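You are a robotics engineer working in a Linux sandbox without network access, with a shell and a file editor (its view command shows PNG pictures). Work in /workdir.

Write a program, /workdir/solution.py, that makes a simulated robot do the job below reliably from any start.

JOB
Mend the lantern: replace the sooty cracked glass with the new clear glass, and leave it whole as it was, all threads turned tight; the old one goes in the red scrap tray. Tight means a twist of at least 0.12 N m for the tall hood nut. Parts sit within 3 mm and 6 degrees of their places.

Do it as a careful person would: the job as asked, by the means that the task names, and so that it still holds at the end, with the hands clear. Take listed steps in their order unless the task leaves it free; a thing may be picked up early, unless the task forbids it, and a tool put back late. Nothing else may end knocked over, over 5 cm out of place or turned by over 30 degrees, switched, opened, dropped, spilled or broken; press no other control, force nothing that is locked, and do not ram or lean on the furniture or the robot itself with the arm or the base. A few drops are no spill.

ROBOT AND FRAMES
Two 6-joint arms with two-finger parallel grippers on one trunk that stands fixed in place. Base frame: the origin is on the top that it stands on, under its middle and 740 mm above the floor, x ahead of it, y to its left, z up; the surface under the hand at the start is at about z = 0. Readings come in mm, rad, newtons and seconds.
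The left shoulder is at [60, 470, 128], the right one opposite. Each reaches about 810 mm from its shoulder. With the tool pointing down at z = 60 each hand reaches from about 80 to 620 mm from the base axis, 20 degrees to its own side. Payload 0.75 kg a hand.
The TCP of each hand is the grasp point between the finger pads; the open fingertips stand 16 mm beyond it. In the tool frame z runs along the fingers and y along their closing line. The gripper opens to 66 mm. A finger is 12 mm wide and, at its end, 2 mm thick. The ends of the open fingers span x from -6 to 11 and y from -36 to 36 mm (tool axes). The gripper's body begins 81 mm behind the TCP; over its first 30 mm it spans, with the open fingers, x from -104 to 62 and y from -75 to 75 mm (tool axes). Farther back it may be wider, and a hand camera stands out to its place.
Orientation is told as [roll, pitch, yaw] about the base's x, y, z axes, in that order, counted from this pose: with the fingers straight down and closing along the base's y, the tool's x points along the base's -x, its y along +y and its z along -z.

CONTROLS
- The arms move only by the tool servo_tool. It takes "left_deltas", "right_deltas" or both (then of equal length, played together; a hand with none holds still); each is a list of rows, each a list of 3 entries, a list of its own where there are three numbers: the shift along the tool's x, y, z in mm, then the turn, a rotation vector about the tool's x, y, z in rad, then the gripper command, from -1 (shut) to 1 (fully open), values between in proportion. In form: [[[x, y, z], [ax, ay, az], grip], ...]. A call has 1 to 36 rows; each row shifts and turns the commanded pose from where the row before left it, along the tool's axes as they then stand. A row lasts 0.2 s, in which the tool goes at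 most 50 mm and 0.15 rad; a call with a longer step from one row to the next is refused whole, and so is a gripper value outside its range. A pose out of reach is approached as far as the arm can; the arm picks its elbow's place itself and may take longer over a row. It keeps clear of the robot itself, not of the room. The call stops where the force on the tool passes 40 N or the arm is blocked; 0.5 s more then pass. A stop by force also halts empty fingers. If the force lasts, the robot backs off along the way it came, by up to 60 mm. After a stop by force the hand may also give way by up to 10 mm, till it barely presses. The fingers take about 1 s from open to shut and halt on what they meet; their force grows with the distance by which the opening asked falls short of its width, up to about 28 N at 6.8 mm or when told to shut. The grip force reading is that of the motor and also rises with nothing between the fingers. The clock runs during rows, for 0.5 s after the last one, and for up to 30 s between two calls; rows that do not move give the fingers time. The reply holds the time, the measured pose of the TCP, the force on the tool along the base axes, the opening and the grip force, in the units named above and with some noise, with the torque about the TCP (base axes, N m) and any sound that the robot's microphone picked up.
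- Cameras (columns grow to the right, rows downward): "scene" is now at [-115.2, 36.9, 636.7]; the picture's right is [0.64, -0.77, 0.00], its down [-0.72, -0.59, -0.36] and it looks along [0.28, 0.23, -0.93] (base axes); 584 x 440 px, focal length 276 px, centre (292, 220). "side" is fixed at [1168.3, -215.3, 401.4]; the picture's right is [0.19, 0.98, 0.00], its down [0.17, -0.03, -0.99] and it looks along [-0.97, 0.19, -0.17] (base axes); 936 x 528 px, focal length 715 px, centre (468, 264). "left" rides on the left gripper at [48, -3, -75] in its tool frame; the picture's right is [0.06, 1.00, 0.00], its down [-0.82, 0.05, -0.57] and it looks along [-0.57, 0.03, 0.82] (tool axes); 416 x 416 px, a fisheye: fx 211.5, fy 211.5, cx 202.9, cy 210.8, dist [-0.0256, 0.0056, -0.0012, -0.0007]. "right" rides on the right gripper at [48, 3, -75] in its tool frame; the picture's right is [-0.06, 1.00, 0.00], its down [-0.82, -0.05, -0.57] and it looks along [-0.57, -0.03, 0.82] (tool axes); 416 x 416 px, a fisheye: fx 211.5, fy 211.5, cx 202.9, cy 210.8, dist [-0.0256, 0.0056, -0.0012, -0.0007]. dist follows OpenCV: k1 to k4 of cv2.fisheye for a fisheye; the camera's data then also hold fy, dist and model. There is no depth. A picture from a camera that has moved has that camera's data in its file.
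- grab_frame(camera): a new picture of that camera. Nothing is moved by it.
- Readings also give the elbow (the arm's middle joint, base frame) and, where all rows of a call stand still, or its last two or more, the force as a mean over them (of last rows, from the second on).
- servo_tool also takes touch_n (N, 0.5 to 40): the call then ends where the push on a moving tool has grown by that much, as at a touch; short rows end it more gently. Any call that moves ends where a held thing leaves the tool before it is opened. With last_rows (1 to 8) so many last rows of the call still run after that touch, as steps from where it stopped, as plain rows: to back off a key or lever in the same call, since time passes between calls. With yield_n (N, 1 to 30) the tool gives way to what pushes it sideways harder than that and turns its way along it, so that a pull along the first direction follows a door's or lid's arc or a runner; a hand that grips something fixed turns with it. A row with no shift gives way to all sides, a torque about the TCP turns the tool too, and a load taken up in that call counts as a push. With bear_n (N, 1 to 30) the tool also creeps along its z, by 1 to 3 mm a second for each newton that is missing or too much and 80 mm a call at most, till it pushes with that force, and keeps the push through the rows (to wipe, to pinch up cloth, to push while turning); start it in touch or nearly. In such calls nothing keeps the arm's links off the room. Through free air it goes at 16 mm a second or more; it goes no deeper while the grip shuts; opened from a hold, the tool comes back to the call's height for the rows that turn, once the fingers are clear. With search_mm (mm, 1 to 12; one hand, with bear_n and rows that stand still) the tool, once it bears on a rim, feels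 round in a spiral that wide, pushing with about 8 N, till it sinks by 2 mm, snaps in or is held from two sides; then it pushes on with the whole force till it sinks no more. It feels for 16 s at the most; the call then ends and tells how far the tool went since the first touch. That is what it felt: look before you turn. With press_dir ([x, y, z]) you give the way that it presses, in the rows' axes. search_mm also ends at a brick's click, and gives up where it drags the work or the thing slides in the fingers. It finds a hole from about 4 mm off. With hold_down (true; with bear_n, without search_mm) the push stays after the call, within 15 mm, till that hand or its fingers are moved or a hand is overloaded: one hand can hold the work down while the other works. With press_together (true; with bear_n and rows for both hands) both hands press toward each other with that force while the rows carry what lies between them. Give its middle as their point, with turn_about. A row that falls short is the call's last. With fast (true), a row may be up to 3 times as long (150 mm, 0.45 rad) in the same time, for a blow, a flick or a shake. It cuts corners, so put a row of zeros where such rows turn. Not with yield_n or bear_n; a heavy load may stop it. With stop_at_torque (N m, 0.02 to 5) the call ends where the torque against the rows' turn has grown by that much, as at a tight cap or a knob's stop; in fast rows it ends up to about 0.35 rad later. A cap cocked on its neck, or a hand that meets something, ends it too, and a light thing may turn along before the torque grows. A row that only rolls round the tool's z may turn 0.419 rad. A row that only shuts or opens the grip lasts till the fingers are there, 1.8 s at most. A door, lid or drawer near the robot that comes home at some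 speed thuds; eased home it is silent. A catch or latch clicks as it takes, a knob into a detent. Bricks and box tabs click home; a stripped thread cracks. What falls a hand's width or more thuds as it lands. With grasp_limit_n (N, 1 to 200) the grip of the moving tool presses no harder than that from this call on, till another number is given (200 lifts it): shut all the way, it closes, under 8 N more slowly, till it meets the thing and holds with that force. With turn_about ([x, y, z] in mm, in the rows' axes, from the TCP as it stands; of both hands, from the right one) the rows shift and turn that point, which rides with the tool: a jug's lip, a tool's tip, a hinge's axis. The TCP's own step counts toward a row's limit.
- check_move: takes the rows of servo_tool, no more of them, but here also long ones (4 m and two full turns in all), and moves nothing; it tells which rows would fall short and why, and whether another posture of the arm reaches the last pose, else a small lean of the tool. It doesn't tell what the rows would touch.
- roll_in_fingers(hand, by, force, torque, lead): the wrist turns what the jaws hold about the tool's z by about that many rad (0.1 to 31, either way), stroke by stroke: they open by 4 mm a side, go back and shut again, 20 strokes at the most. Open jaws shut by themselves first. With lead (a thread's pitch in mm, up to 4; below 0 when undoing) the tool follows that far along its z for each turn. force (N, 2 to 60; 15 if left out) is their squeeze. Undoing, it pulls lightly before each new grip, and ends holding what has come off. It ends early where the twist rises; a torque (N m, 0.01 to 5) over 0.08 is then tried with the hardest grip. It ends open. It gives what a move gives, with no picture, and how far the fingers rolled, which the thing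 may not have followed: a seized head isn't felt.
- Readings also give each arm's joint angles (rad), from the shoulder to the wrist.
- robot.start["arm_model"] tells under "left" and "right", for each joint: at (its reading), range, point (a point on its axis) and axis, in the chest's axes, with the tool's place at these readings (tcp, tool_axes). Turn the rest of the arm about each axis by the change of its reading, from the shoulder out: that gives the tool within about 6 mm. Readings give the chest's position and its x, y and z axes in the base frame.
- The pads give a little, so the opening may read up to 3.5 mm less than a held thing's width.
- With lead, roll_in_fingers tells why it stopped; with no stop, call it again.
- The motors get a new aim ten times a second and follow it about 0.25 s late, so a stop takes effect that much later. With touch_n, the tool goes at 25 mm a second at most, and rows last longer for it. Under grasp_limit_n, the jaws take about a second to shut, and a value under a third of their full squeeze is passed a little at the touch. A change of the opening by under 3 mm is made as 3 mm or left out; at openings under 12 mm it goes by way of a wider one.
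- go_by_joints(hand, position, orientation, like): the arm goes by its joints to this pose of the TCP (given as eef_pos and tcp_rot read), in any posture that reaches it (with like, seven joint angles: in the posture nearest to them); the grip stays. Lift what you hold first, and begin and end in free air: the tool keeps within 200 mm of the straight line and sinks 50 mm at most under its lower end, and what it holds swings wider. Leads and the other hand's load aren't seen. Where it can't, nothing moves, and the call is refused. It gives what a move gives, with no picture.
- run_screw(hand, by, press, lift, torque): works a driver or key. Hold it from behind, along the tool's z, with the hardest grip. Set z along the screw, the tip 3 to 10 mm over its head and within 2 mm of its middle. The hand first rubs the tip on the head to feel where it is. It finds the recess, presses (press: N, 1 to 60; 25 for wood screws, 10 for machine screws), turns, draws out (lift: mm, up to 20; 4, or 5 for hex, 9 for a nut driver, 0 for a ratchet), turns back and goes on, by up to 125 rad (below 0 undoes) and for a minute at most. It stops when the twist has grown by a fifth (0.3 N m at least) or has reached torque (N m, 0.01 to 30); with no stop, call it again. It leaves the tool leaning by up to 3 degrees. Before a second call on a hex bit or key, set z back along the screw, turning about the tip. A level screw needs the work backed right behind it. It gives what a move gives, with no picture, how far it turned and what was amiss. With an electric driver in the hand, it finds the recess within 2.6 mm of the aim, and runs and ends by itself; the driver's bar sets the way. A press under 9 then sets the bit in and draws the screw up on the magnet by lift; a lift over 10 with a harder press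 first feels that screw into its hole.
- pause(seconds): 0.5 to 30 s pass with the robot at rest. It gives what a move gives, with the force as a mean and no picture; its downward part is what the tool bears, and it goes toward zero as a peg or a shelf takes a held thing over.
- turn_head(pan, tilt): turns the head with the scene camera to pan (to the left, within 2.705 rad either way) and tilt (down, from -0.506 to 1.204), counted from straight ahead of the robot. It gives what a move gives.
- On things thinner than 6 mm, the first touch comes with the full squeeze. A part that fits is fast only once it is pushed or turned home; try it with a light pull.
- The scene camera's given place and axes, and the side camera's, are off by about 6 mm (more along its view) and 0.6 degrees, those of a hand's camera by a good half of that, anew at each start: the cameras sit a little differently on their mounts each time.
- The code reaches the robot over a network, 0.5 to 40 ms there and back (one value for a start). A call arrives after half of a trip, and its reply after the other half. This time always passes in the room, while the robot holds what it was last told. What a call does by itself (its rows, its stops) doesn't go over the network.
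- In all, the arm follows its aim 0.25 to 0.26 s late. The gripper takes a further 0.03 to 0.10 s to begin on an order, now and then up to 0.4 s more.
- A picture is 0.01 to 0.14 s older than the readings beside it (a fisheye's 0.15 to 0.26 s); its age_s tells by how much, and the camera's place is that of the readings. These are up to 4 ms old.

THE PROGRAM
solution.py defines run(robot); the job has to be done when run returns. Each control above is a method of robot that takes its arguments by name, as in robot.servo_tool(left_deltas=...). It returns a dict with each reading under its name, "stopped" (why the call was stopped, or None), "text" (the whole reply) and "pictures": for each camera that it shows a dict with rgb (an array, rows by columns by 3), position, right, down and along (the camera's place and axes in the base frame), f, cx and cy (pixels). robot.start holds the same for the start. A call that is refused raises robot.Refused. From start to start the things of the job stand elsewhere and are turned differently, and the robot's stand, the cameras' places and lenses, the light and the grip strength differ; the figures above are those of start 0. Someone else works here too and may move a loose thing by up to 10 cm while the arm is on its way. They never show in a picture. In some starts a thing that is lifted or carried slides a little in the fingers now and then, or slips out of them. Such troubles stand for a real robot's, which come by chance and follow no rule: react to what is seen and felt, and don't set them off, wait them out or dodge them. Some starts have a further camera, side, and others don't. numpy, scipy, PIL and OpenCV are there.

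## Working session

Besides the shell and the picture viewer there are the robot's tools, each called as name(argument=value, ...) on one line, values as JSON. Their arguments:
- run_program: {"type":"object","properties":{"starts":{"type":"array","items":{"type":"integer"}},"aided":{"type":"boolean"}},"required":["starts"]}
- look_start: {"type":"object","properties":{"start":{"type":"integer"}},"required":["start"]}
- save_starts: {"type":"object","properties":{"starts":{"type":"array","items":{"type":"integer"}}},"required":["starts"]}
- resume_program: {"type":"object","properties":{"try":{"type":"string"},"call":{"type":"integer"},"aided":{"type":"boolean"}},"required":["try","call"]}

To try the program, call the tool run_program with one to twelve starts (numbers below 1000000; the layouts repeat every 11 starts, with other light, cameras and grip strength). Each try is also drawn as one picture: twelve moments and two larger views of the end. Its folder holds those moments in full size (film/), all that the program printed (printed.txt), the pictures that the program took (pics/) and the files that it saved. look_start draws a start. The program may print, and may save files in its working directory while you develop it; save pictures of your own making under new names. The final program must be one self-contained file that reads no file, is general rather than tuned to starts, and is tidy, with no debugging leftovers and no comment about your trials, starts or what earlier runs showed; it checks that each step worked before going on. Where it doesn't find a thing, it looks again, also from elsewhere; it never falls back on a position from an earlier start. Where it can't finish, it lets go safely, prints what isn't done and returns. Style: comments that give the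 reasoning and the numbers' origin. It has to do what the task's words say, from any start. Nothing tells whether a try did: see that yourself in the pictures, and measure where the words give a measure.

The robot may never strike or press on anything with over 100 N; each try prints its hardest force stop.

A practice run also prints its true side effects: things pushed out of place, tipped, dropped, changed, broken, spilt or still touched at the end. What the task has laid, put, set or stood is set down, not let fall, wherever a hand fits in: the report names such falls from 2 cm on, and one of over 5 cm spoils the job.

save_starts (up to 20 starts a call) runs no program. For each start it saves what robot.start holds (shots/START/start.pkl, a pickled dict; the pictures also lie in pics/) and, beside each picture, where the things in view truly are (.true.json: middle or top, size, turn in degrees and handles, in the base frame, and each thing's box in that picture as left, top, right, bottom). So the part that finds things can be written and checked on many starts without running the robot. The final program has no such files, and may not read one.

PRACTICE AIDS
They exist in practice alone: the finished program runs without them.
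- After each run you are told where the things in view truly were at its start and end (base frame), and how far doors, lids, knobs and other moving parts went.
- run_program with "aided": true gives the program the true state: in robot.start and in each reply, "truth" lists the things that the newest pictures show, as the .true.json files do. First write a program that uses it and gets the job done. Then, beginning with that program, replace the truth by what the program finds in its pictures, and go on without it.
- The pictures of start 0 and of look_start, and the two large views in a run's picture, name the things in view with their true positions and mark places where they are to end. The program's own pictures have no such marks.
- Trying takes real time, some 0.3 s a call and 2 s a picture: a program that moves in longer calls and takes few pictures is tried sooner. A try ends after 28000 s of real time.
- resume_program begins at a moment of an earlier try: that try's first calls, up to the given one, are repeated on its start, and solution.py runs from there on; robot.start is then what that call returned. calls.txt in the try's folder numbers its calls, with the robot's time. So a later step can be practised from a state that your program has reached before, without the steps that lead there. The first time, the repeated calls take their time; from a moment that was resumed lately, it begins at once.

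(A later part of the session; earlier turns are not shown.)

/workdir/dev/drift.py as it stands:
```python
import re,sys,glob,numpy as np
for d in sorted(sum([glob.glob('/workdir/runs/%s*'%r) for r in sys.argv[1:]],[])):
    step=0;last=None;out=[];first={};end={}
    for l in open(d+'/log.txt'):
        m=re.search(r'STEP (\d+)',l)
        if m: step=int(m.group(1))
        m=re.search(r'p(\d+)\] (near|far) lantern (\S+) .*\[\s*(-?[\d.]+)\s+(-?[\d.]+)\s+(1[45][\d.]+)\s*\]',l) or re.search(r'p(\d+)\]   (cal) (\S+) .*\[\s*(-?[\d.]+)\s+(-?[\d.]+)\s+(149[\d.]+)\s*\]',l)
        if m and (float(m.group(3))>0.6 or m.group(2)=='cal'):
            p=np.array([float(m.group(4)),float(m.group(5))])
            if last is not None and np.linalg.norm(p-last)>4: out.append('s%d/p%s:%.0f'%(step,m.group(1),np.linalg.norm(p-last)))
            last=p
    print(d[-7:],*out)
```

run_program(starts=[88,89,90,91,92,93,94,95,96,97,98,99])

```text
start 88: the program ran to its end; ended at 1129 s after 952 calls; force stops 0; side effects: none; picture: runs/032_start88/film.png
truly, at the start (base frame, mm): lantern tank middle [-1.0, 193.0, 75.0], turned -151.0 degrees; new clear glass middle [-242.0, 236.0, 43.0], turned 133.0 degrees; green hood middle [-1.0, 192.0, 154.0], turned -151.0 degrees; tall hood nut middle [45.0, 217.0, 157.0], turned -151.0 degrees; tall hood nut middle [-46.0, 167.0, 157.0], turned -151.0 degrees; sooty cracked glass middle [-1.0, 192.0, 101.0], turned -151.0 degrees; scrap top [121.0, -120.0, 4.0], turned 143.0 degrees
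truly, at the end (base frame, mm): lantern tank middle [-5.0, 197.0, 75.0], turned -150.0 degrees; new clear glass middle [-5.0, 194.0, 101.0], turned 123.0 degrees; green hood middle [-5.0, 195.0, 153.0], turned -150.0 degrees; tall hood nut middle [40.0, 222.0, 157.0], turned 166.0 degrees; tall hood nut middle [-50.0, 170.0, 157.0], turned -133.0 degrees; sooty cracked glass middle [123.0, -122.0, 39.0], turned -81.0 degrees; scrap top [121.0, -120.0, 4.0], turned 143.0 degrees

start 89: the program ran to its end; ended at 1261 s after 1070 calls; force stops 0; side effects: none; picture: runs/032_start89/film.png
truly, at the start (base frame, mm): lantern tank middle [166.0, 2.0, 75.0], turned 146.0 degrees; new clear glass middle [67.0, 299.0, 43.0], turned -156.0 degrees; green hood middle [165.0, 1.0, 154.0], turned 146.0 degrees; tall hood nut middle [208.0, -28.0, 157.0], turned 146.0 degrees; tall hood nut middle [122.0, 30.0, 157.0], turned 146.0 degrees; sooty cracked glass middle [165.0, 1.0, 101.0], turned 146.0 degrees; scrap top [29.0, -267.0, 4.0], turned 56.0 degrees; red scrap tray middle [29.0, -267.0, 13.0], turned 56.0 degrees; spare glass board middle [120.0, 285.0, 4.0], turned 107.0 degrees
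truly, at the end (base frame, mm): lantern tank middle [174.0, 11.0, 75.0], turned 136.0 degrees; new clear glass middle [172.0, 9.0, 101.0], turned -113.0 degrees; green hood middle [173.0, 10.0, 153.0], turned 136.0 degrees; tall hood nut middle [210.0, -26.0, 157.0], turned -159.0 degrees; tall hood nut middle [135.0, 46.0, 157.0], turned 86.0 degrees; sooty cracked glass middle [27.0, -271.0, 39.0], turned 106.0 degrees; scrap top [29.0, -267.0, 4.0], turned 56.0 degrees; spare glass board middle [120.0, 285.0, 4.0], turned 107.0 degrees

start 90: the program ran to its end; ended at 1274 s after 1052 calls; force stops 0; side effects: none; picture: runs/032_start90/film.png
truly, at the start (base frame, mm): lantern tank middle [26.0, 162.0, 75.0], turned 124.0 degrees; new clear glass middle [-261.0, 214.0, 40.0], turned 48.0 degrees; green hood middle [25.0, 162.0, 154.0], turned 124.0 degrees; tall hood nut middle [54.0, 119.0, 157.0], turned 124.0 degrees; tall hood nut middle [-4.0, 205.0, 157.0], turned 124.0 degrees; sooty cracked glass middle [25.0, 162.0, 101.0], turned 124.0 degrees; scrap top [236.0, -201.0, 4.0], turned 117.0 degrees; red scrap tray middle [236.0, -201.0, 13.0], turned 117.0 degrees
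truly, at the end (base frame, mm): lantern tank middle [29.0, 160.0, 75.0], turned 116.0 degrees; new clear glass middle [28.0, 159.0, 101.0], turned 100.0 degrees; green hood middle [28.0, 160.0, 153.0], turned 115.0 degrees; tall hood nut middle [50.0, 112.0, 157.0], turned -167.0 degrees; tall hood nut middle [5.0, 206.0, 157.0], turned 147.0 degrees; sooty cracked glass middle [238.0, -201.0, 39.0], turned 87.0 degrees; scrap top [236.0, -201.0, 4.0], turned 117.0 degrees; red scrap tray middle [236.0, -201.0, 13.0], turned 117.0 degrees

start 91: the program ran to its end; ended at 1277 s after 1050 calls; force stops 0; side effects: none; picture: runs/032_start91/film.png
truly, at the start (base frame, mm): lantern tank middle [68.0, 150.0, 75.0], turned 117.0 degrees; new clear glass middle [-241.0, 177.0, 43.0], turned 59.0 degrees; green hood middle [66.0, 149.0, 154.0], turned 117.0 degrees; tall hood nut middle [90.0, 103.0, 157.0], turned 117.0 degrees; tall hood nut middle [42.0, 195.0, 157.0], turned 117.0 degrees; sooty cracked glass middle [66.0, 149.0, 101.0], turned 117.0 degrees; scrap top [239.0, -240.0, 4.0], turned 116.0 degrees; red scrap tray middle [239.0, -240.0, 13.0], turned 116.0 degrees
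truly, at the end (base frame, mm): lantern tank middle [72.0, 149.0, 75.0], turned 116.0 degrees; new clear glass middle [71.0, 148.0, 101.0], turned 130.0 degrees; green hood middle [71.0, 149.0, 153.0], turned 116.0 degrees; tall hood nut middle [93.0, 102.0, 157.0], turned 113.0 degrees; tall hood nut middle [48.0, 195.0, 157.0], turned 80.0 degrees; sooty cracked glass middle [240.0, -239.0, 39.0], turned 83.0 degrees; scrap top [239.0, -240.0, 4.0], turned 116.0 degrees; red scrap tray middle [239.0, -240.0, 13.0], turned 116.0 degrees

start 92: the program ran to its end; ended at 1475 s after 1200 calls; force stops 0; side effects: none; picture: runs/032_start92/film.png
truly, at the start (base frame, mm): lantern tank middle [176.0, -112.0, 75.0], turned 148.0 degrees; new clear glass middle [-102.0, 187.0, 43.0], turned 166.0 degrees; green hood middle [175.0, -113.0, 154.0], turned 148.0 degrees; tall hood nut middle [219.0, -140.0, 157.0], turned 148.0 degrees; tall hood nut middle [131.0, -86.0, 157.0], turned 148.0 degrees; sooty cracked glass middle [175.0, -113.0, 101.0], turned 148.0 degrees; scrap top [294.0, -244.0, 4.0], turned 130.0 degrees; red scrap tray middle [294.0, -244.0, 13.0], turned 130.0 degrees
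truly, at the end (base frame, mm): lantern tank middle [170.0, -113.0, 75.0], turned 147.0 degrees; new clear glass middle [169.0, -114.0, 101.0], turned -79.0 degrees; chimney collar middle [169.0, -115.0, 145.0], turned 147.0 degrees; green hood middle [170.0, -115.0, 153.0], turned 147.0 degrees; tall hood nut middle [212.0, -143.0, 157.0], turned -142.0 degrees; tall hood nut middle [125.0, -86.0, 157.0], turned -172.0 degrees; sooty cracked glass middle [294.0, -243.0, 39.0], turned 38.0 degrees; scrap top [294.0, -244.0, 4.0], turned 130.0 degrees; red scrap tray middle [294.0, -244.0, 13.0], turned 130.0 degrees

start 93: the program ran to its end; ended at 1333 s after 1131 calls; force stops 0; side effects: none; picture: runs/032_start93/film.png
truly, at the start (base frame, mm): lantern tank middle [206.0, -32.0, 75.0], turned 33.0 degrees; new clear glass middle [89.0, 200.0, 43.0], turned 124.0 degrees; green hood middle [205.0, -30.0, 154.0], turned 33.0 degrees; tall hood nut middle [162.0, -59.0, 157.0], turned 33.0 degrees; tall hood nut middle [249.0, -2.0, 157.0], turned 33.0 degrees; sooty cracked glass middle [205.0, -30.0, 101.0], turned 33.0 degrees; scrap top [66.0, -264.0, 4.0], turned 63.0 degrees; red scrap tray middle [66.0, -264.0, 13.0], turned 63.0 degrees
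truly, at the end (base frame, mm): lantern tank middle [203.0, -21.0, 75.0], turned 12.0 degrees; new clear glass middle [202.0, -20.0, 101.0], turned 40.0 degrees; chimney collar middle [201.0, -19.0, 145.0], turned 12.0 degrees; green hood middle [203.0, -19.0, 153.0], turned 13.0 degrees; tall hood nut middle [152.0, -31.0, 157.0], turned 48.0 degrees; tall hood nut middle [253.0, -8.0, 157.0], turned -33.0 degrees; sooty cracked glass middle [66.0, -262.0, 39.0], turned 79.0 degrees; scrap top [66.0, -264.0, 4.0], turned 63.0 degrees; red scrap tray middle [66.0, -264.0, 13.0], turned 63.0 degrees

start 94: the program ran to its end; ended at 1454 s after 1235 calls; force stops 0; side effects: none; picture: runs/032_start94/film.png
truly, at the start (base frame, mm): lantern tank middle [55.0, -135.0, 75.0], turned -87.0 degrees; new clear glass middle [58.0, -331.0, 43.0], turned 44.0 degrees; green hood middle [56.0, -135.0, 154.0], turned -87.0 degrees; tall hood nut middle [53.0, -83.0, 157.0], turned -87.0 degrees; tall hood nut middle [59.0, -187.0, 157.0], turned -87.0 degrees; sooty cracked glass middle [56.0, -135.0, 101.0], turned -87.0 degrees; scrap top [90.0, 280.0, 4.0], turned -65.0 degrees; red scrap tray middle [90.0, 280.0, 13.0], turned -65.0 degrees; spare glass board middle [57.0, -289.0, 4.0], turned -95.0 degrees
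truly, at the end (base frame, mm): lantern tank middle [52.0, -134.0, 75.0], turned -90.0 degrees; new clear glass middle [53.0, -135.0, 101.0], turned 44.0 degrees; green hood middle [53.0, -135.0, 153.0], turned -90.0 degrees; tall hood nut middle [54.0, -82.0, 157.0], turned 103.0 degrees; tall hood nut middle [53.0, -186.0, 157.0], turned -125.0 degrees; sooty cracked glass middle [90.0, 281.0, 39.0], turned -79.0 degrees; scrap top [90.0, 280.0, 4.0], turned -65.0 degrees; red scrap tray middle [90.0, 280.0, 13.0], turned -65.0 degrees; spare glass board middle [57.0, -289.0, 4.0], turned -95.0 degrees

start 95: the program ran to its end; ended at 1208 s after 1046 calls; force stops 0; side effects: none; picture: runs/032_start95/film.png
truly, at the start (base frame, mm): lantern tank middle [4.0, 176.0, 75.0], turned 118.0 degrees; new clear glass middle [-217.0, 329.0, 41.0], turned 81.0 degrees; green hood middle [2.0, 175.0, 154.0], turned 118.0 degrees; tall hood nut middle [26.0, 129.0, 157.0], turned 118.0 degrees; tall hood nut middle [-22.0, 221.0, 157.0], turned 118.0 degrees; sooty cracked glass middle [2.0, 175.0, 101.0], turned 118.0 degrees; scrap top [128.0, -66.0, 4.0], turned 146.0 degrees
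truly, at the end (base frame, mm): lantern tank middle [7.0, 176.0, 75.0], turned 114.0 degrees; new clear glass middle [5.0, 175.0, 101.0], turned -175.0 degrees; green hood middle [5.0, 175.0, 153.0], turned 114.0 degrees; tall hood nut middle [27.0, 128.0, 157.0], turned 139.0 degrees; tall hood nut middle [-16.0, 223.0, 157.0], turned 96.0 degrees; sooty cracked glass middle [127.0, -66.0, 39.0], turned 93.0 degrees; scrap top [128.0, -66.0, 4.0], turned 146.0 degrees

start 96: the program ran to its end; ended at 1317 s after 1062 calls; force stops 0; side effects: none; picture: runs/032_start96/film.png
truly, at the start (base frame, mm): lantern tank middle [101.0, 112.0, 75.0], turned 106.0 degrees; new clear glass middle [-298.0, 242.0, 43.0], turned 38.0 degrees; green hood middle [100.0, 111.0, 154.0], turned 106.0 degrees; tall hood nut middle [114.0, 61.0, 157.0], turned 106.0 degrees; tall hood nut middle [85.0, 161.0, 157.0], turned 106.0 degrees; sooty cracked glass middle [100.0, 111.0, 101.0], turned 106.0 degrees; scrap top [164.0, -173.0, 4.0], turned 148.0 degrees
truly, at the end (base frame, mm): lantern tank middle [108.0, 112.0, 75.0], turned 98.0 degrees; new clear glass middle [107.0, 111.0, 101.0], turned 103.0 degrees; green hood middle [106.0, 111.0, 153.0], turned 97.0 degrees; tall hood nut middle [113.0, 60.0, 157.0], turned 56.0 degrees; tall hood nut middle [100.0, 163.0, 157.0], turned -85.0 degrees; sooty cracked glass middle [163.0, -172.0, 39.0], turned 73.0 degrees; scrap top [164.0, -173.0, 4.0], turned 148.0 degrees

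start 97: the program ran to its end; ended at 1436 s after 1274 calls; force stops 0; side effects: none; picture: runs/032_start97/film.png
truly, at the start (base frame, mm): lantern tank middle [167.0, 51.0, 75.0], turned 129.0 degrees; new clear glass middle [-167.0, 258.0, 43.0], turned 169.0 degrees; green hood middle [166.0, 50.0, 154.0], turned 129.0 degrees; tall hood nut middle [199.0, 10.0, 157.0], turned 129.0 degrees; tall hood nut middle [134.0, 91.0, 157.0], turned 129.0 degrees; sooty cracked glass middle [166.0, 50.0, 101.0], turned 129.0 degrees; scrap top [150.0, -157.0, 4.0], turned 132.0 degrees; red scrap tray middle [150.0, -157.0, 13.0], turned 132.0 degrees
truly, at the end (base frame, mm): lantern tank middle [178.0, 55.0, 75.0], turned 124.0 degrees; new clear glass middle [177.0, 53.0, 101.0], turned -108.0 degrees; green hood middle [177.0, 54.0, 153.0], turned 124.0 degrees; tall hood nut middle [206.0, 11.0, 157.0], turned 119.0 degrees; tall hood nut middle [148.0, 97.0, 157.0], turned 93.0 degrees; sooty cracked glass middle [152.0, -165.0, 39.0], turned 102.0 degrees; scrap top [150.0, -157.0, 4.0], turned 132.0 degrees

start 98: the program ran to its end; ended at 1346 s after 1101 calls; force stops 0; side effects: none; picture: runs/032_start98/film.png
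truly, at the start (base frame, mm): lantern tank middle [157.0, -32.0, 75.0], turned 147.0 degrees; new clear glass middle [-98.0, 200.0, 39.0], turned 152.0 degrees; green hood middle [156.0, -33.0, 154.0], turned 147.0 degrees; tall hood nut middle [200.0, -62.0, 157.0], turned 147.0 degrees; tall hood nut middle [112.0, -5.0, 157.0], turned 147.0 degrees; sooty cracked glass middle [156.0, -33.0, 101.0], turned 147.0 degrees; scrap top [224.0, -230.0, 4.0], turned 145.0 degrees; red scrap tray middle [224.0, -230.0, 13.0], turned 145.0 degrees
truly, at the end (base frame, mm): lantern tank middle [155.0, -32.0, 75.0], turned 146.0 degrees; new clear glass middle [154.0, -33.0, 101.0], turned -139.0 degrees; green hood middle [154.0, -33.0, 153.0], turned 146.0 degrees; tall hood nut middle [197.0, -62.0, 157.0], turned -168.0 degrees; tall hood nut middle [111.0, -4.0, 157.0], turned 154.0 degrees; sooty cracked glass middle [225.0, -226.0, 39.0], turned 55.0 degrees; scrap top [224.0, -229.0, 4.0], turned 145.0 degrees; red scrap tray middle [224.0, -229.0, 13.0], turned 145.0 degrees

start 99: the program ran to its end; ended at 1276 s after 1080 calls; force stops 0; side effects: none; picture: runs/032_start99/film.png
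truly, at the start (base frame, mm): lantern tank middle [-1.0, 193.0, 75.0], turned -151.0 degrees; new clear glass middle [-242.0, 236.0, 43.0], turned 133.0 degrees; green hood middle [-1.0, 192.0, 154.0], turned -151.0 degrees; tall hood nut middle [45.0, 217.0, 157.0], turned -151.0 degrees; tall hood nut middle [-46.0, 167.0, 157.0], turned -151.0 degrees; sooty cracked glass middle [-1.0, 192.0, 101.0], turned -151.0 degrees; scrap top [121.0, -120.0, 4.0], turned 143.0 degrees
truly, at the end (base frame, mm): lantern tank middle [-8.0, 194.0, 75.0], turned -146.0 degrees; new clear glass middle [-7.0, 192.0, 101.0], turned 128.0 degrees; green hood middle [-8.0, 193.0, 153.0], turned -146.0 degrees; tall hood nut middle [36.0, 222.0, 157.0], turned -124.0 degrees; tall hood nut middle [-50.0, 163.0, 157.0], turned -131.0 degrees; sooty cracked glass middle [121.0, -122.0, 39.0], turned -81.0 degrees; scrap top [121.0, -120.0, 4.0], turned 143.0 degrees
```

```bash
cd /workdir; python3 dev/sum.py 032; python3 dev/drift.py 032; cat runs/032_start*/printed.txt | head; grep -c Traceback runs/032_start*/log.txt | tr '\n' ' '
```

```text
start88 9:miss tw0.129/0.173/0.206 r-0.56 tw0.134/0.206/0.186 r-0.29 | drift  | pics 6 21 21 5 5 7 8 6 8 8 14 7 14
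start89 9:miss tw0.161/0.181/0.188 r1.48 tw0.173/0.168/0.186 r0.21 | drift  | pics 6 25 23 5 5 14 7 6 8 8 14 15 18
start90 9:miss tw0.133/0.156/0.195 r-0.35 tw0.145/0.185/0.192 r-0.28 | drift  | pics 6 23 23 5 5 18 9 6 8 8 14 7 12
start91 tw0.138/0.166/0.201 r0.78 tw0.151/0.175/0.190 r-0.16 | drift  | pics 6 23 23 5 5 24 7 6 8 8 16 7 14
start92 8:miss 8:miss 8:miss 8:miss 8:miss 8:miss 8:miss 9:miss tw0.109/0.177/0.181 r-0.40 tw0.138/0.174/0.206 r0.97 | drift  | pics 6 21 21 5 5 9 18 28 8 8 14 11 14
start93 8:miss tw0.158/0.234 r0.44 tw0.162/0.178/0.209 r0.17 | drift  | pics 6 23 21 5 5 7 14 15 6 8 17 11 14
start94 tw0.159/0.185/0.168 r-0.65 tw0.164/0.170/0.206 r0.56 | drift  | pics 6 23 35 5 5 14 8 6 6 8 17 7 24
start95 9:miss tw0.131/0.189/0.193 r-0.17 12:STOP 12:SLIP tw0.114/0.172/0.201 r-0.65 | drift  | pics 6 23 23 5 5 7 8 6 8 8 14 11 14
start96 tw0.130/0.199/0.234 r0.58 tw0.152/0.182/0.198 r-0.17 | drift  | pics 6 21 23 5 5 19 8 6 6 8 14 18 14
start97 9:miss tw0.149/0.197/0.153 r-0.05 tw0.135/0.188/0.208 r0.21 | drift  | pics 6 21 23 5 5 7 7 6 8 32 20 7 14
start98 7:miss 9:STOP 9:SLIP tw0.104/0.167/0.187 r-0.01 tw0.107/0.170/0.198 r-0.11 | drift  | pics 6 21 21 5 5 7 17 7 10 8 17 7 14
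start99 tw0.166/0.166/0.211 r-0.56 tw0.150/0.173/0.216 r-1.13 | drift  | pics 6 21 21 5 5 7 8 6 6 8 17 11 17
start88 s1/p2:4 s11/p96:6 s13/p117:4
start89
start90
start91 s2/p24:4 s11/p116:5
start92
start93 s7/p77:10 s8/p85:10 s11/p125:13 s13/p139:5
start94 s6/p82:6 s7/p92:7
start95 s13/p125:5
start96 s6/p74:6 s7/p83:6 s11/p120:4
start97 s13/p148:6
start98 s7/p75:8 s8/p86:8
start99 s1/p2:4
runs/032_start88/log.txt:0 runs/032_start89/log.txt:0 runs/032_start90/log.txt:0 runs/032_start91/log.txt:0 runs/032_start92/log.txt:0 runs/032_start93/log.txt:0 runs/032_start94/log.txt:0 runs/032_start95/log.txt:0 runs/032_start96/log.txt:0 runs/032_start97/log.txt:0 runs/032_start98/log.txt:0 runs/032_start99/log.txt:0 
```

```bash
cd /workdir && for d in runs/032_start*; do echo -n "${d: -7}: "; grep -h "TIGHT" $d/log.txt | sed -E 's/.*TIGHT (first|second) nut //' | tr '\n' '|'; echo; done; sed -n '/STEP 11/,/STEP 14/p' runs/032_start93/log.txt | grep "near lantern\|far lantern\|STEP\|TIGHT\|centre" | cut -c1-150
```

```text
start88: -0.56 [189.4]  |-0.29 [196.2]  |
start89: 1.48 [184.6]  |0.21 [177.2]  |
start90: -0.35 [175.7]  |-0.28 [188.4]  |
start91: 0.78 [183.2]  |-0.16 [182.8]  |
start92: -0.40 [178.8]  |0.97 [190.1]  |
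start93: 0.44 [167.7 196. ]  |0.17 [193.5]  |
start94: -0.65 [172.1 176.4]  |0.56 [188.3]  |
start95: -0.17 [191.5]  |-0.65 [186.]  |
start96: 0.58 [216.9]  |-0.17 [190.3]  |
start97: -0.05 [104.2 116.  175.2]  |0.21 [198.1]  |
start98: -0.01 [159.8 176.6]  |-0.11 [184.2]  |
start99: -0.56 [149.5 188.7]  |-1.13 [128.8 194.5]  |
[701 874s p110] STEP 11 tighten the first nut real 1941 cpu 71
[704 876s p111] near lantern 0.86 0.79 235 [ 0.4 -0.2 -0.2 -0.7 -0.1  0.5] [204.9 -29.6 149. ]
[704 876s p111]   centre [-0.1  0.1 -3.2]
[710 883s p112] near lantern 0.80 0.81 250 [ 0.3 -0.2  0.1  0.3  0.   0.2] [205.2 -29.6 149.1]
[710 883s p112]   centre [ 0.5  0.5 -3.1]
[726 898s p113] near lantern 0.90 0.81 229 [ 0.9 -0.8 -0.1 -0.1  0.2 -0.9] [206.5 -29.7 149. ]
[726 898s p113]   centre [-0.3 -0.8 -8.6]
[730 904s p114] near lantern 0.79 0.77 243 [-0.1  0.1 -0.   0.3 -0.1 -0.3] [206.4 -29.7 149. ]
[730 904s p114]   centre [0.4 1.4 5.1]
[746 919s p115] near lantern 0.91 0.85 233 [ 0.2 -0.1  0.  -0.3  0.1  0.2] [206.6 -29.6 149. ]
[746 919s p115]   centre [ 0.1 -0.7  0.5]
[749 924s p116] near lantern 0.85 0.78 249 [-0.   0.1 -0.1  0.1 -0.1 -0.5] [206.5 -29.6 148.9]
[749 924s p116]   centre [1.  0.4 0.8]
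[759 935s p117] near lantern 0.88 0.79 232 [ 1.6 -2.4  0.   0.1  0.1 -0.8] [209.2 -30.7 149. ]
[759 935s p117]   centre [-0.1 -1.7  0.5]
[765 942s p118] near lantern 0.79 0.72 246 [-0.7  0.   0.  -0.3 -0.1 -0.8] [208.6 -31.1 149. ]
[765 942s p118]   centre [1.  0.9 0.3]
[779 956s p119] near lantern 0.88 0.80 233 [ 1.6 -1.   0.1  0.1  0.1  1.1] [210.4 -31.1 149.1]
[779 956s p119]   centre [-0.3 -0.5  0.6]
[782 961s p120] near lantern 0.82 0.77 244 [-0.  -0.2 -0.1 -0.  -0.  -0.4] [210.5 -31.3 149. ]
[782 961s p120]   centre [-0.4 -1.7 -1.3]
[793 973s p121] near lantern 0.88 0.77 231 [-0.2 -0.7  0.6  0.1  0.2  0.1] [210.7 -32.  149.6]
[793 973s p121]   centre [-0.5 -0.2 -2.6]
[798 979s p122] near lantern 0.81 0.72 243 [ 0.3  0.3 -0.6 -0.1 -0.2 -0.6] [210.9 -31.5 149. ]
[798 979s p122]   centre [ 0.1 -0.3  1.8]
[826 1001s p123] near lantern 0.89 0.80 228 [ 1.5 -0.9  0.2  0.2  0.1  1.7] [212.6 -31.6 149.2]
[826 1001s p123]   centre [-0.1  0.2  0.7]
[829 1006s p124] near lantern 0.79 0.82 243 [-0.1 -0.8 -0.1 -0.1 -0.2  0.2] [213.  -32.2 149.1]
[829 1006s p124]   centre [ 0.7 -0.9 -0.9]
[873 1050s p125] near lantern 0.53 0.07 211 [ 3.7 12.2  0.2 -0.1  0.2 -1.5] [209.3 -20.  149.3]
[873 1050s p125] far lantern 0.87 0.66 176 0.67 [209.1 -20.2 148.8] [-0. -0.  1.] 
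[877 1059s p126] near lantern 0.82 0.72 253 [ 0.   0.1  0.3 -0.4  0.2 -0. ] [209.1 -20.1 149.1]
[886 1067s p127] near lantern 0.86 0.79 244 [-0.2  0.6 -0.  -0.3  0.  -0.3] [208.7 -19.6 149. ]
[886 1067s p127]   centre [-0.   0.8  0.5]
[898 1080s p127] TIGHT first nut 0.44 [167.7 196. ]  
[898 1080s p127] STEP 12 put on the second nut real 2476 cpu 77
[919 1118s p131] near lantern 0.94 0.75 126 [ 0.3  0.2  0.9  0.2 -0.6  0.2] [208.9 -19.3 149.9]
[942 1137s p135] near lantern 0.93 0.72 121 [-0.3 -0.1 -0.1  0.1  0.1 -0.2] [208.7 -19.5 149.8]
[966 1160s p138] STEP 13 tighten the second nut real 2698 cpu 81
[969 1162s p139] near lantern 0.86 0.88 249 [-5.2  1.7 -1.1  0.5 -0.3 -2. ] [203.3 -19.5 148.7]
[969 1162s p139]   centre [-5.8 -0.1 -1.7]
[973 1167s p140] near lantern 0.77 0.56 162 [ 0.4  0.1  1.1 -0.7  0.6  0.3] [203.6 -19.3 149.7]
[973 1167s p140]   centre [1.8 0.9 1.7]
[982 1178s p141] near lantern 0.87 0.83 255 [-0.9  0.6 -0.4  0.8 -0.5 -0.9] [202.5 -19.  149.3]
[982 1178s p141]   centre [-3. -1. -4.]
[987 1184s p142] near lantern 0.87 0.75 163 [ 0.2  0.4  0.5 -0.7  0.3  0. ] [202.6 -18.6 149.9]
[987 1184s p142]   centre [1.4 0.4 3.6]
[998 1196s p143] near lantern 0.81 0.76 250 [-0.3 -0.3 -0.7  0.7 -0.5 -0.2] [202.4 -18.9 149.2]
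[998 1196s p143]   centre [ 0.  -0.5 -1.8]
[1002 1202s p144] near lantern 0.81 0.65 160 [ 0.5  0.4  0.6 -0.9  0.4  0.2] [202.8 -18.4 149.8]
[1002 1202s p144]   centre [-1.3  1.1  2.3]
[1011 1212s p145] near lantern 0.81 0.72 242 [-0.8  0.1 -0.3  0.8 -0.4 -0.5] [201.9 -18.5 149.4]
[1011 1212s p145]   centre [-0.1 -0.3 -1.6]
[1016 1218s p146] near lantern 0.88 0.77 170 [ 0.3 -0.   0.4 -0.4  0.3 -0.3] [202.2 -18.5 149.8]
[1016 1218s p146]   centre [0.5 0.1 0.4]
[1025 1229s p147] near lantern 0.81 0.78 242 [-0.4 -0.2 -0.4  0.4 -0.3  0.4] [201.9 -18.7 149.4]
[1025 1229s p147]   centre [-0.   0.3  0.6]
[1028 1234s p148] near lantern 0.86 0.74 165 [ 0.3 -0.2  0.4 -0.7  0.4  0.1] [202.2 -18.8 149.8]
[1028 1234s p148]   centre [0.5 1.3 0.9]
[1060 1259s p149] near lantern 0.86 0.77 188 [-0.4  0.4  0.1  0.6 -0.3 -1.2] [201.7 -18.5 149.9]
[1060 1259s p149]   centre [1.1 0.1 2.7]
[1066 1266s p150] near lantern 0.83 0.69 167 [ 0.2  0.2 -0.  -0.3  0.2  0.6] [201.9 -18.3 149.9]
[1066 1266s p150]   centre [0.  0.4 1.1]
[1093 1287s p151] near lantern 0.87 0.77 189 [ 0.1  0.8 -0.   0.5 -0.2 -1.8] [201.8 -17.5 149.9]
[1093 1287s p151]   centre [-0.3  0.   4.4]
[1102 1296s p152] near lantern 0.84 0.70 167 [ 0.3  0.3  0.  -0.6  0.3  0.7] [202.  -17.1 150. ]
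[1102 1296s p152]   centre [-0.4 -0.4  2.6]
[1129 1322s p152] TIGHT second nut 0.17 [193.5]  
[1129 1322s p152] STEP 14 take the hands away real 3176 cpu 85
```

```bash
cd /workdir && sed -n '/p124\]/,/STEP 12/p' runs/032_start93/log.txt | grep "twist\|TIGHT\|gripped" | cut -c1-80; sed -n '/STEP 8/,/STEP 9/p' runs/032_start92/log.txt | grep -v "from" | cut -c1-260 | head -60
```

```text
[836 1012s p124] gripped first nut miss 0.71 rise 0.37 w 20.10  
[841 1016s p124] twist 0.083 friction 0.029 0.25
[844 1019s p124] twist 0.119 friction 0.029 0.06
[847 1022s p124] twist 0.128 friction 0.029 0.06
[850 1025s p124] twist 0.137 friction 0.029 0.06
[853 1028s p124] twist 0.162 friction 0.029 0.06
[856 1030s p124] twist 0.154 friction 0.029 0.06
[859 1033s p124] twist 0.164 friction 0.029 0.06
[862 1036s p124] twist 0.171 friction 0.029 0.06
[865 1038s p124] twist 0.148 friction 0.029 0.06
[868 1042s p124] twist 0.165 friction 0.029 0.06
[888 1069s p127] gripped first nut miss 1.19 rise 0.44 w 20.10  
[893 1074s p127] twist 0.158 friction 0.029 0.06
[896 1077s p127] twist 0.234 friction 0.029 0.06
[898 1080s p127] TIGHT first nut 0.44 [167.7 196. ]  
[528 694s p85] STEP 8 put on the collar real 1461 cpu 57
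[528 694s p85] bring collar right lantern
[532 709s p86] near collar 0.72 0.63 288 [-0.   0.2 -0.1 -0.  -0.3 -0. ] [ 490.7 -371.5   16.3]
[532 709s p86] grip collar 1.43 -3.14 0.00
[536 713s p87] near collar 0.80 0.78 268 [ 0.   0.   0.1 -0.1  0.2 -0.1] [ 490.7 -371.5   16.3]
[541 718s p87] shut p [ 490.5 -372.    17.7] tilt [-0.5 -0.2] roll -0.07 F [-0.4 -0.1  3.5] tw 0.059 w 37.20 18.80
[544 722s p88]   held collar 0.87 230 [ 0.1  0.3 -0.1  0.6  0.4 -0. ] 37.20
[548 735s p89]   held collar 0.60 227 [ 0.1  0.2 -1.8 -0.1  0.3 -0.6] 36.90
[548 735s p89] near lantern 0.65 0.63 151 [ 0.1  0.  -0.3  0.1 -0.   0.5] [ 172.5 -116.8  149.4]
[552 740s p89]   steered [  0.1  -0.2 -14.2] [ 0.2  0.2 -0.2]
[560 746s p89]   trace -1.1 -2.2 -14.8 1 | 0.7 0.4 -13.1 2 | 0.1 -0.1 -14.3 -2 | -0.1 -0.2 -14.4 -0 | -0.3 0.1 -12.9 3 | -0.3 0.1 -12.8 4 | -0.3 -0.0 -12.7 7 | -0.3 -0.0 -12.7 10
[560 746s p89] lowered 12.7 p [ 172.8 -116.9  171.4] tilt [ 0.5 -0.4] roll -1.37 F [0.2 0.5 0.6] tw -0.001 w 36.90 18.40
[562 747s p90]   held collar 0.49 226 [ 0.2 -0.1  0.   0.   0.7  0. ] 36.90
[562 747s p90]   down False [ 0.3  0.2 12.7 -0.2 -0.2  0.2]
[566 752s p91]   held collar 0.54 227 [ 0.   0.1 -0.1 -0.3  0.5  0.3] 36.90
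[566 752s p91] near lantern 0.62 0.62 147 [ 0.4  0.4 -0.3  0.1  0.2 -0. ] [ 173.  -116.7  149.1]
[571 758s p91]   steered [ -0.1  -0.3 -15.4] [ 0.   0.1 -0.3]
[576 762s p91]   trace -0.4 -0.4 -19.2 -2 | -0.9 -0.9 -16.3 1 | 0.5 0.2 -14.2 1 | 0.5 0.1 -14.1 2 | 0.5 -0.2 -13.1 3 | 0.5 -0.2 -13.1 9
[576 762s p91] lowered 13.1 p [ 172.5 -116.5  171.4] tilt [ 0.5 -0.4] roll -1.37 F [-0.8 -2.4  2.4] tw 0.024 w 36.90 18.10
[578 763s p92]   held collar 0.52 226 [ 0.1 -0.1  0.2  0.1  0.4  0.2] 36.90
[578 763s p92]   down False [-0.5  0.  13.3 -0.3 -0.1  0.5]
[582 768s p93]   held collar 0.51 226 [-0.1  0.   0.  -0.   0.1  0.3] 36.90
[582 768s p93] near lantern 0.60 0.57 147 [-0.3 -0.1  0.3 -0.   0.  -0.1] [ 172.7 -116.6  149.4]
[587 774s p93]   steered [ -0.    0.2 -15.7] [-0.1  0.   0.2]
[593 778s p93]   trace -1.3 -1.9 -20.7 -1 | -0.3 0.2 -19.3 1 | 1.1 -0.4 -18.3 1 | -0.0 0.2 -15.7 -0 | -0.6 0.6 -13.6 3 | -0.7 0.3 -12.5 4 | -0.7 0.2 -12.6 7 | -0.7 0.1 -12.5 8 | -0.7 0.1 -12.4 9
[593 778s p93] lowered 12.4 p [ 173.  -117.1  170.9] tilt [ 0.8 -0.6] roll -1.34 F [0.2 2.7 1.9] tw 0.007 w 36.90 18.00
[595 779s p94]   held collar 0.50 226 [ 0.3 -0.1  0.4  0.2  0.5 -0.3] 36.90
[595 779s p94]   down False [ 0.4 -0.2 12.4 -0.4 -0.4 -0.4]
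[599 784s p95]   held collar 0.55 226 [ 0.2  0.1  0.4 -0.1  0.4 -0.3] 36.90
[599 784s p95] near lantern 0.49 0.41 146 [-0.   2.  -1.5 -0.5 -0.  -1.8] [ 173.7 -114.9  148. ]
[604 789s p95]   steered [  0.4  -0.  -16. ] [ 0.  -0.3 -0.1]
[610 794s p95]   trace 0.4 -0.3 -19.7 2 | 0.7 -0.7 -16.7 2 | -0.4 0.2 -15.7 2 | -0.4 0.3 -15.4 2 | -0.4 0.3 -14.3 2 | -0.4 0.3 -14.2 6 | -0.4 0.2 -14.2 8
[610 794s p95] lowered 14.2 p [ 174.8 -115.5  170.8] tilt [-0. -1.] roll -1.33 F [-0.7 -0.1  3.2] tw -0.021 w 36.60 17.30
[612 795s p96]   held collar 0.54 225 [-0.2 -0.1  0.1  0.3 -0.   0.7] 36.60
[612 795s p96]   down False [ 1.1  0.  14.3 -0.4  0.3  0.5]
[616 800s p97]   held collar 0.53 227 [-0.1  0.2  0.   0.1 -0.2  0.4] 36.60
[616 800s p97] near lantern 0.57 0.58 147 [ 0.1 -1.9  1.8  0.5 -0.1  2.1] [ 172.8 -116.5  149.7]
[623 806s p97]   steered [ -0.    0.1 -17.3] [ 0.2  0.1 -0. ]
[630 812s p97]   trace -0.9 -1.1 -23.2 2 | 0.1 -0.6 -21.0 3 | 0.3 -0.5 -19.3 0 | 0.2 0.5 -17.8 3 | -0.0 -0.4 -16.9 -1 | 0.6 -0.9 -15.9 2 | 0.3 -0.7 -13.9 1 | -0.6 -0.2 -12.5 2 | -0.6 -0.2 -12.5 4 | -0.6 -0.2 -12.4 8
[630 812s p97] lowered 12.5 p [ 173.1 -115.7  170.8] tilt [ 0.5 -1.4] roll -1.34 F [-0.5  1.5  6.9] tw -0.061 w 36.60 19.30
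[632 813s p98]   held collar 0.54 226 [-0.  -0.1 -0.   0.3  0.6  0.3] 36.60
[632 813s p98]   down False [-0.3  0.8 12.4 -0.8  0.   0.2]
[636 818s p99]   held collar 0.55 226 [-0.1  0.1 -0.   0.   0.2  0.5] 36.60
[636 818s p99] near lantern 0.62 0.64 149 [ 0.3 -0.2 -0.2  0.1  0.1 -0.3] [ 172.9 -116.8  149.6]
[642 825s p99]   steered [  0.4   0.1 -16.4] [ 0.3 -0.2  0.1]
[651 831s p99]   trace 0.3 1.8 -20.0 -1 | -0.3 -0.5 -17.3 1 | -0.6 0.4 -16.1 1 | -0.8 -0.4 -16.3 1 | 0.6 2.5 -12.6 5 | 0.4 0.9 -13.7 -3 | 0.4 0.6 -13.6 -2 | 0.3 -0.8 -12.6 -1 | 0.2 -1.0 -12.6 6 | 0.2 -1.0 -12.6 10
[651 831s p99] lowered 12.6 p [ 172.7 -116.6  170.8] tilt [ 0.4 -1.3] roll -1.32 F [-1.3 -3.3 -0.3] tw 0.004 w 36.60 18.30
[653 832s p100]   held collar 0.48 226 [-0.  -0.   0.1  0.1  0.2  0.2] 36.60
[653 832s p100]   down False [-0.6  0.3 12.6 -0.8  0.1 -0.2]
[657 837s p101]   held collar 0.57 225 [-0.1  0.   0.1  0.2  0.3  0.7] 36.60
[657 837s p101] near lantern 0.55 0.53 147 [-0.4  0.3 -0.9 -0.  -0.1  0.2] [ 172.8 -116.4  148.7]
[662 843s p101]   steered [ -0.2  -0.2 -16.4] [ 0.   0.1 -0.1]
[668 847s p101]   trace -0.6 -0.3 -19.3 -2 | -0.7 -0.8 -17.7 3 | 0.6 0.3 -14.9 -1 | 0.3 0.1 -13.7 -3 | 0.1 -0.9 -13.8 -2 | -0.1 -1.3 -13.7 6 | -0.1 -1.2 -13.7 10
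[668 847s p101] lowered 13.7 p [ 173.9 -115.3  170.9] tilt [ 1.  -1.3] roll -1.32 F [-1.  -3.7 -1.1] tw -0.019 w 36.30 18.90
[670 848s p102]   held collar 0.51 225 [ 0.1 -0.   0.2  0.1  0.5 -0.1] 36.30
[670 848s p102]   down False [ 0.2  1.7 13.9 -0.4 -0.2  0.1]
[675 861s p103]   held collar 0.60 227 [-0.2 -0.1 -0.2  0.6  0.3  0.5] 36.30
[682 868s p103]   steered [ 1.2  0.3 -4.9] [ 0.1 -0.3 -0.2]
[690 874s p103]   trace -0.5 1.3 -9.3 2 | 0.8 0.3 -7.6 2 | 1.2 0.3 -4.9 1 | -0.5 -0.3 -5.0 2 | -0.7 -0.4 -3.7 2 | -0.7 -0.2 -1.7 3 | -1.0 -0.6 -0.0 3 | -1.3 -0.5 1.8 2 | -1.4 -0.7 2.6 5 | -1.7 -0.8 3.0 10
[690 874s p103] lowered -3.0 p [ 491.2 -369.4   18.6] tilt [-1.4  0.4] roll -0.03 F [-1.8 -0.8  5.6] tw 0.029 w 36.30 18.50
```

```bash
cd /workdir; python3 dev/sum.py 023 027 | cut -d'|' -f1 | sed -E 's/tw[^ ]* r[^ ]*//g'; grep "  cal " runs/030_start80/log.txt | sed -n 6p | cut -c1-140; grep "near lantern" runs/030_start80/log.txt | awk -F'[' '{print $2,$4}' | sed -E 's/\].* \[/ /' | awk 'NR%6==1' | cut -c1-110
```

```text
start59   
start60 10:SLIP 10:FAIL 
start61 10:STOP 10:SLIP   
start62 5:STOP 5:SLIP  12:STOP 12:SLIP  
start63 10:STOP 10:SLIP 11:STOP 11:FAIL 
start64 11:STOP 11:STOP 11:STOP 11:STOP 11:FAIL 11:STOP 11:STOP 11:STOP 
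start65   
start66   
start67 9:miss 10:FAIL 
start68 6:STOP 6:SLIP 6:FAIL 
start69   
start70   
start71   
start72 9:miss 9:miss   
start73   
start74   
start75   
start76   
start77   
[29 52s p6]   cal 1.37 [ 1.   0.3 -0.2 -2.5 -2.1 -2.7] [-2.3 -2.7 -3. ] [ 72.5 151.  149. ]
32 56s p7] near lantern 0.94 0.92 277   72.5 151.1 148.9]
83 120s p13] near lantern 0.83 0.82 314   74.  152.4 149.1]
169 227s p25] near lantern 0.91 0.86 158   79.2 152.6 149.8]
223 300s p31] near lantern 0.84 0.74 171   76.6 149.9 149.7]
340 441s p47] near lantern 0.81 0.74 374   76.6 150.3 148.7]
611 789s p87] near lantern 0.85 0.52 151   76.  148.2 149.2]
716 910s p97] near lantern 0.81 0.75 233   97.2 147.4 149.6]
853 1056s p109] near lantern 0.16 0.23 224   98.8 154.  148.5]
899 1123s p115] near lantern 0.92 0.86 195  104.3 111.8 149.4]
```

```bash
cd /workdir && sed -n '/STEP 3/,/STEP 4/p' runs/032_start94/log.txt | grep -v "trace\|own\|from" | cut -c1-150 | tail -50; echo; sed -n '/STEP 10/,/STEP 11/p' runs/032_start97/log.txt | grep "held rise\|lowered\|STEP\|left \|near lantern" | cut -c1-150
```

```text
[275 339s p44] gripped second nut miss 0.43 rise 2.46 w 19.90  
[279 344s p45] near lantern 0.91 0.83 157 [ 0.5 -0.6  0.3  0.3  0.3  0.4] [  57.9 -134.   149.2]
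[279 344s p45]   centre [-0.1 -0.1  1. ]
[282 347s p46] near lantern 0.85 0.80 244 [-0.2  0.2 -0.1 -0.4 -0.2  0.5] [  58.  -133.8  149. ]
[282 347s p46]   centre [-0.7  0.9  1.4]
[285 350s p46] gripped second nut miss 0.30 rise 2.76 w 19.90  
[289 355s p47] near lantern 0.92 0.84 157 [ 0.4 -0.8  0.3  0.5  0.1 -0.1] [  57.3 -134.3  149.3]
[289 355s p47]   centre [-0.2 -0.4  0.4]
[292 358s p48] near lantern 0.77 0.80 247 [-0.1  0.2 -0.5 -0.5 -0.1  0.6] [  57.4 -134.2  148.8]
[292 358s p48]   centre [-0.6  0.9  0.2]
[297 363s p48] gripped second nut miss 0.37 rise 3.32 w 19.90  
[301 368s p49] near lantern 0.90 0.83 157 [ 0.2 -0.5  0.1  0.3  0.1  0.1] [  57.  -134.5  149. ]
[301 368s p49]   centre [ 0.3 -0.3  1.4]
[306 373s p50] near lantern 0.75 0.80 244 [-0.3 -1.8  0.3  0.8 -0.1 -2.1] [  55.2 -134.4  149.2]
[306 373s p50]   centre [ 0.   1.6 -0.7]
[311 378s p50] gripped second nut miss 0.60 rise 3.39 w 19.90  
[315 382s p51] near lantern 0.92 0.86 159 [ 0.3  1.8 -0.3 -0.7 -0.   2. ] [  57.  -134.6  148.9]
[315 382s p51]   centre [-0.6  0.3 -0.8]
[318 386s p52] near lantern 0.77 0.80 245 [-0.   0.1 -0.5 -0.   0.   0.1] [  57.  -134.6  148.5]
[318 386s p52]   centre [-0.7  0.4 -0.8]
[322 390s p52] gripped second nut miss 0.18 rise 4.50 w 19.90  
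[325 393s p53]   held second nut 0.76 50 [ 1.3 -3.6  0.2  0.4  0.9 -0. ] 19.90
[325 393s p53] held rise 4.72 0.99 75 148.17 1.05 
[329 397s p54]   held second nut 0.74 47 [ 0.8  0.2  0.2 -0.4  1.7  0. ] 19.90
[329 397s p54] held rise 4.44 1.00 79 153.49 3.25 
[333 400s p55] near lantern 0.73 0.60 163 [-1.6 -1.3  0.5 -0.8  1.4  1.8] [  55.5 -133.2  149. ]
[333 400s p55]   centre [-0.3  2.2 -1.8]
[338 405s p56] near lantern 0.69 0.79 248 [-0.4 -0.7  0.1  0.2 -1.  -0.4] [  54.7 -132.9  149.1]
[338 405s p56]   centre [-0.6  0.9  0.3]
[341 409s p56] gripped second nut miss 0.36 rise 3.70 w 19.90  
[345 414s p57] near lantern 0.93 0.85 160 [ 0.  -0.3  0.3  0.3  0.6  0.1] [  54.5 -133.   149.4]
[345 414s p57]   centre [ 0.4 -0.4  0.7]
[348 417s p58] near lantern 0.70 0.85 249 [-0.  -0.3 -0.  -0.4 -0.6 -0.1] [  54.1 -133.   149.4]
[348 417s p58]   centre [-0.1  0.5  0.6]
[350 420s p58] gripped second nut miss 0.50 rise 4.10 w 19.90  
[354 424s p59] near lantern 0.91 0.83 159 [-0.4  0.7 -0.4  0.3 -0.2  0.4] [  54.8 -132.5  149. ]
[354 424s p59]   centre [-0.   0.5  0.3]
[357 428s p60] near lantern 0.82 0.81 249 [ 0.4 -0.2 -0.4 -0.1 -0.2 -0.3] [  54.6 -132.9  148.6]
[357 428s p60]   centre [-0.2  0.3 -0.1]
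[358 430s p60] gripped second nut miss 0.39 rise 5.18 w 20.80  
[361 433s p61]   held second nut 0.83 52 [-0.4  0.3 -0.3  0.2  0.1  0. ] 20.60
[361 433s p61] held rise 4.86 1.00 76 148.38 0.85 
[365 437s p62]   held second nut 0.86 49 [-0.   0.1  0.2 -0.4  1.5 -0. ] 20.20
[365 437s p62] held rise 9.84 0.99 84 149.68 2.33 
[370 452s p63]   held second nut 0.90 49 [-0.3 -0.  -0.5 -0.2 -0.6 -0. ] 20.10
[376 457s p63]   steered [-0.   0.8 -3.8] [-0.   0.2  0.1]
[380 460s p63] lowered 0.1 p [ 321.2 -530.9   34.1] tilt [-1.   0.2] roll 0.03 F [-4.5  1.3  5.7] tw -0.049 w 19.90 8.20
[384 465s p64] near second nut 0.89 0.67 80 [ 0.6 -0.5  1.   0.1 -0.5 -0. ] [ 321.3 -530.6   31.1]
[384 465s p64] left second nut [ 321.3 -530.6   31.1] True  
[384 465s p64] STEP 4 take off the hood real 1117 cpu 29

[609 733s p88] STEP 10 put on the first nut real 1593 cpu 61
[628 766s p92] near lantern 0.91 0.62 130 [-0.5 -0.4  0.8 -0.5 -0.4  1.4] [170.7  53.7 149.8]
[644 778s p92] lowered 0.5 p [204.7  12.6 180.7] tilt [0.6 0.1] roll 2.69 F [-3.5 10.  -3.6] tw 0.013 w 20.00 9.40
[648 783s p94] held rise 7.02 0.93 126 149.20 0.35 
[650 784s p95] held rise 6.89 0.87 126 149.34 0.20 
[654 788s p96] held rise 12.96 0.84 128 149.52 0.19 
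[658 792s p97] near lantern 0.86 0.55 124 [-0.2  0.2  0.4  0.2  0.3  0.1] [170.8  54.  150.1]
[680 809s p97] lowered -1.7 p [204.   13.5 178.5] tilt [-0.2  1.2] roll 2.67 F [ 1.2 -6.5  4.9] tw 0.058 w 20.00 8.80
[702 834s p99] lowered -0.2 p [328.3  91.3  32. ] tilt [ 3.3 -1. ] roll 0.44 F [-1.9  1.8  3.9] tw -0.044 w 20.00 9.00
[706 837s p100] left first nut [329.9  90.6  30. ] True  
[709 842s p101] bring hood left lantern
[727 869s p105] near lantern 0.76 0.73 176 [-2.1  1.8 -1.1  0.1 -0.2  1.1] [170.8  56.8 149. ]
[749 886s p105] lowered 0.8 p [170.8  56.  161.1] tilt [-0.  -0.3] roll 0.43 F [-0.5  3.1  3. ] tw -0.039 w 49.40 18.90
[755 891s p107] left hood [171.1  55.9 168.6] True  
[778 926s p111] near lantern 0.86 0.59 124 [-0.3 -0.1  0.8 -0.4 -0.1 -0.4] [170.9  56.1 149.8]
[799 942s p111] lowered 1.0 p [205.2  16.  180.2] tilt [-0.9  0.6] roll 2.67 F [-2.2  6.2 -4.8] tw 0.000 w 19.90 9.10
[803 947s p113] held rise 6.90 0.85 130 149.79 0.16 
[805 948s p114] held rise 7.18 0.87 128 149.63 0.14 
[809 952s p115] held rise 12.64 0.88 129 149.80 0.21 
[813 956s p116] near lantern 0.82 0.55 137 [-0.1  0.1  0.   0.1  0.2 -0. ] [170.9  56.2 149.8]
[827 967s p116] lowered 0.1 p [206.9  16.2 179.1] tilt [-1.8  1.5] roll 2.67 F [ 1.  -5.2  0.2] tw -0.041 w 20.00 9.00
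[831 971s p118] held rise 3.16 0.84 134 149.99 0.34 
[834 976s p119] held rise 4.47 0.81 157 149.42 0.22 
[839 981s p120] held rise 5.02 0.82 163 154.23 2.43 
[840 983s p120] STEP 11 tighten the first nut real 2166 cpu 90
```

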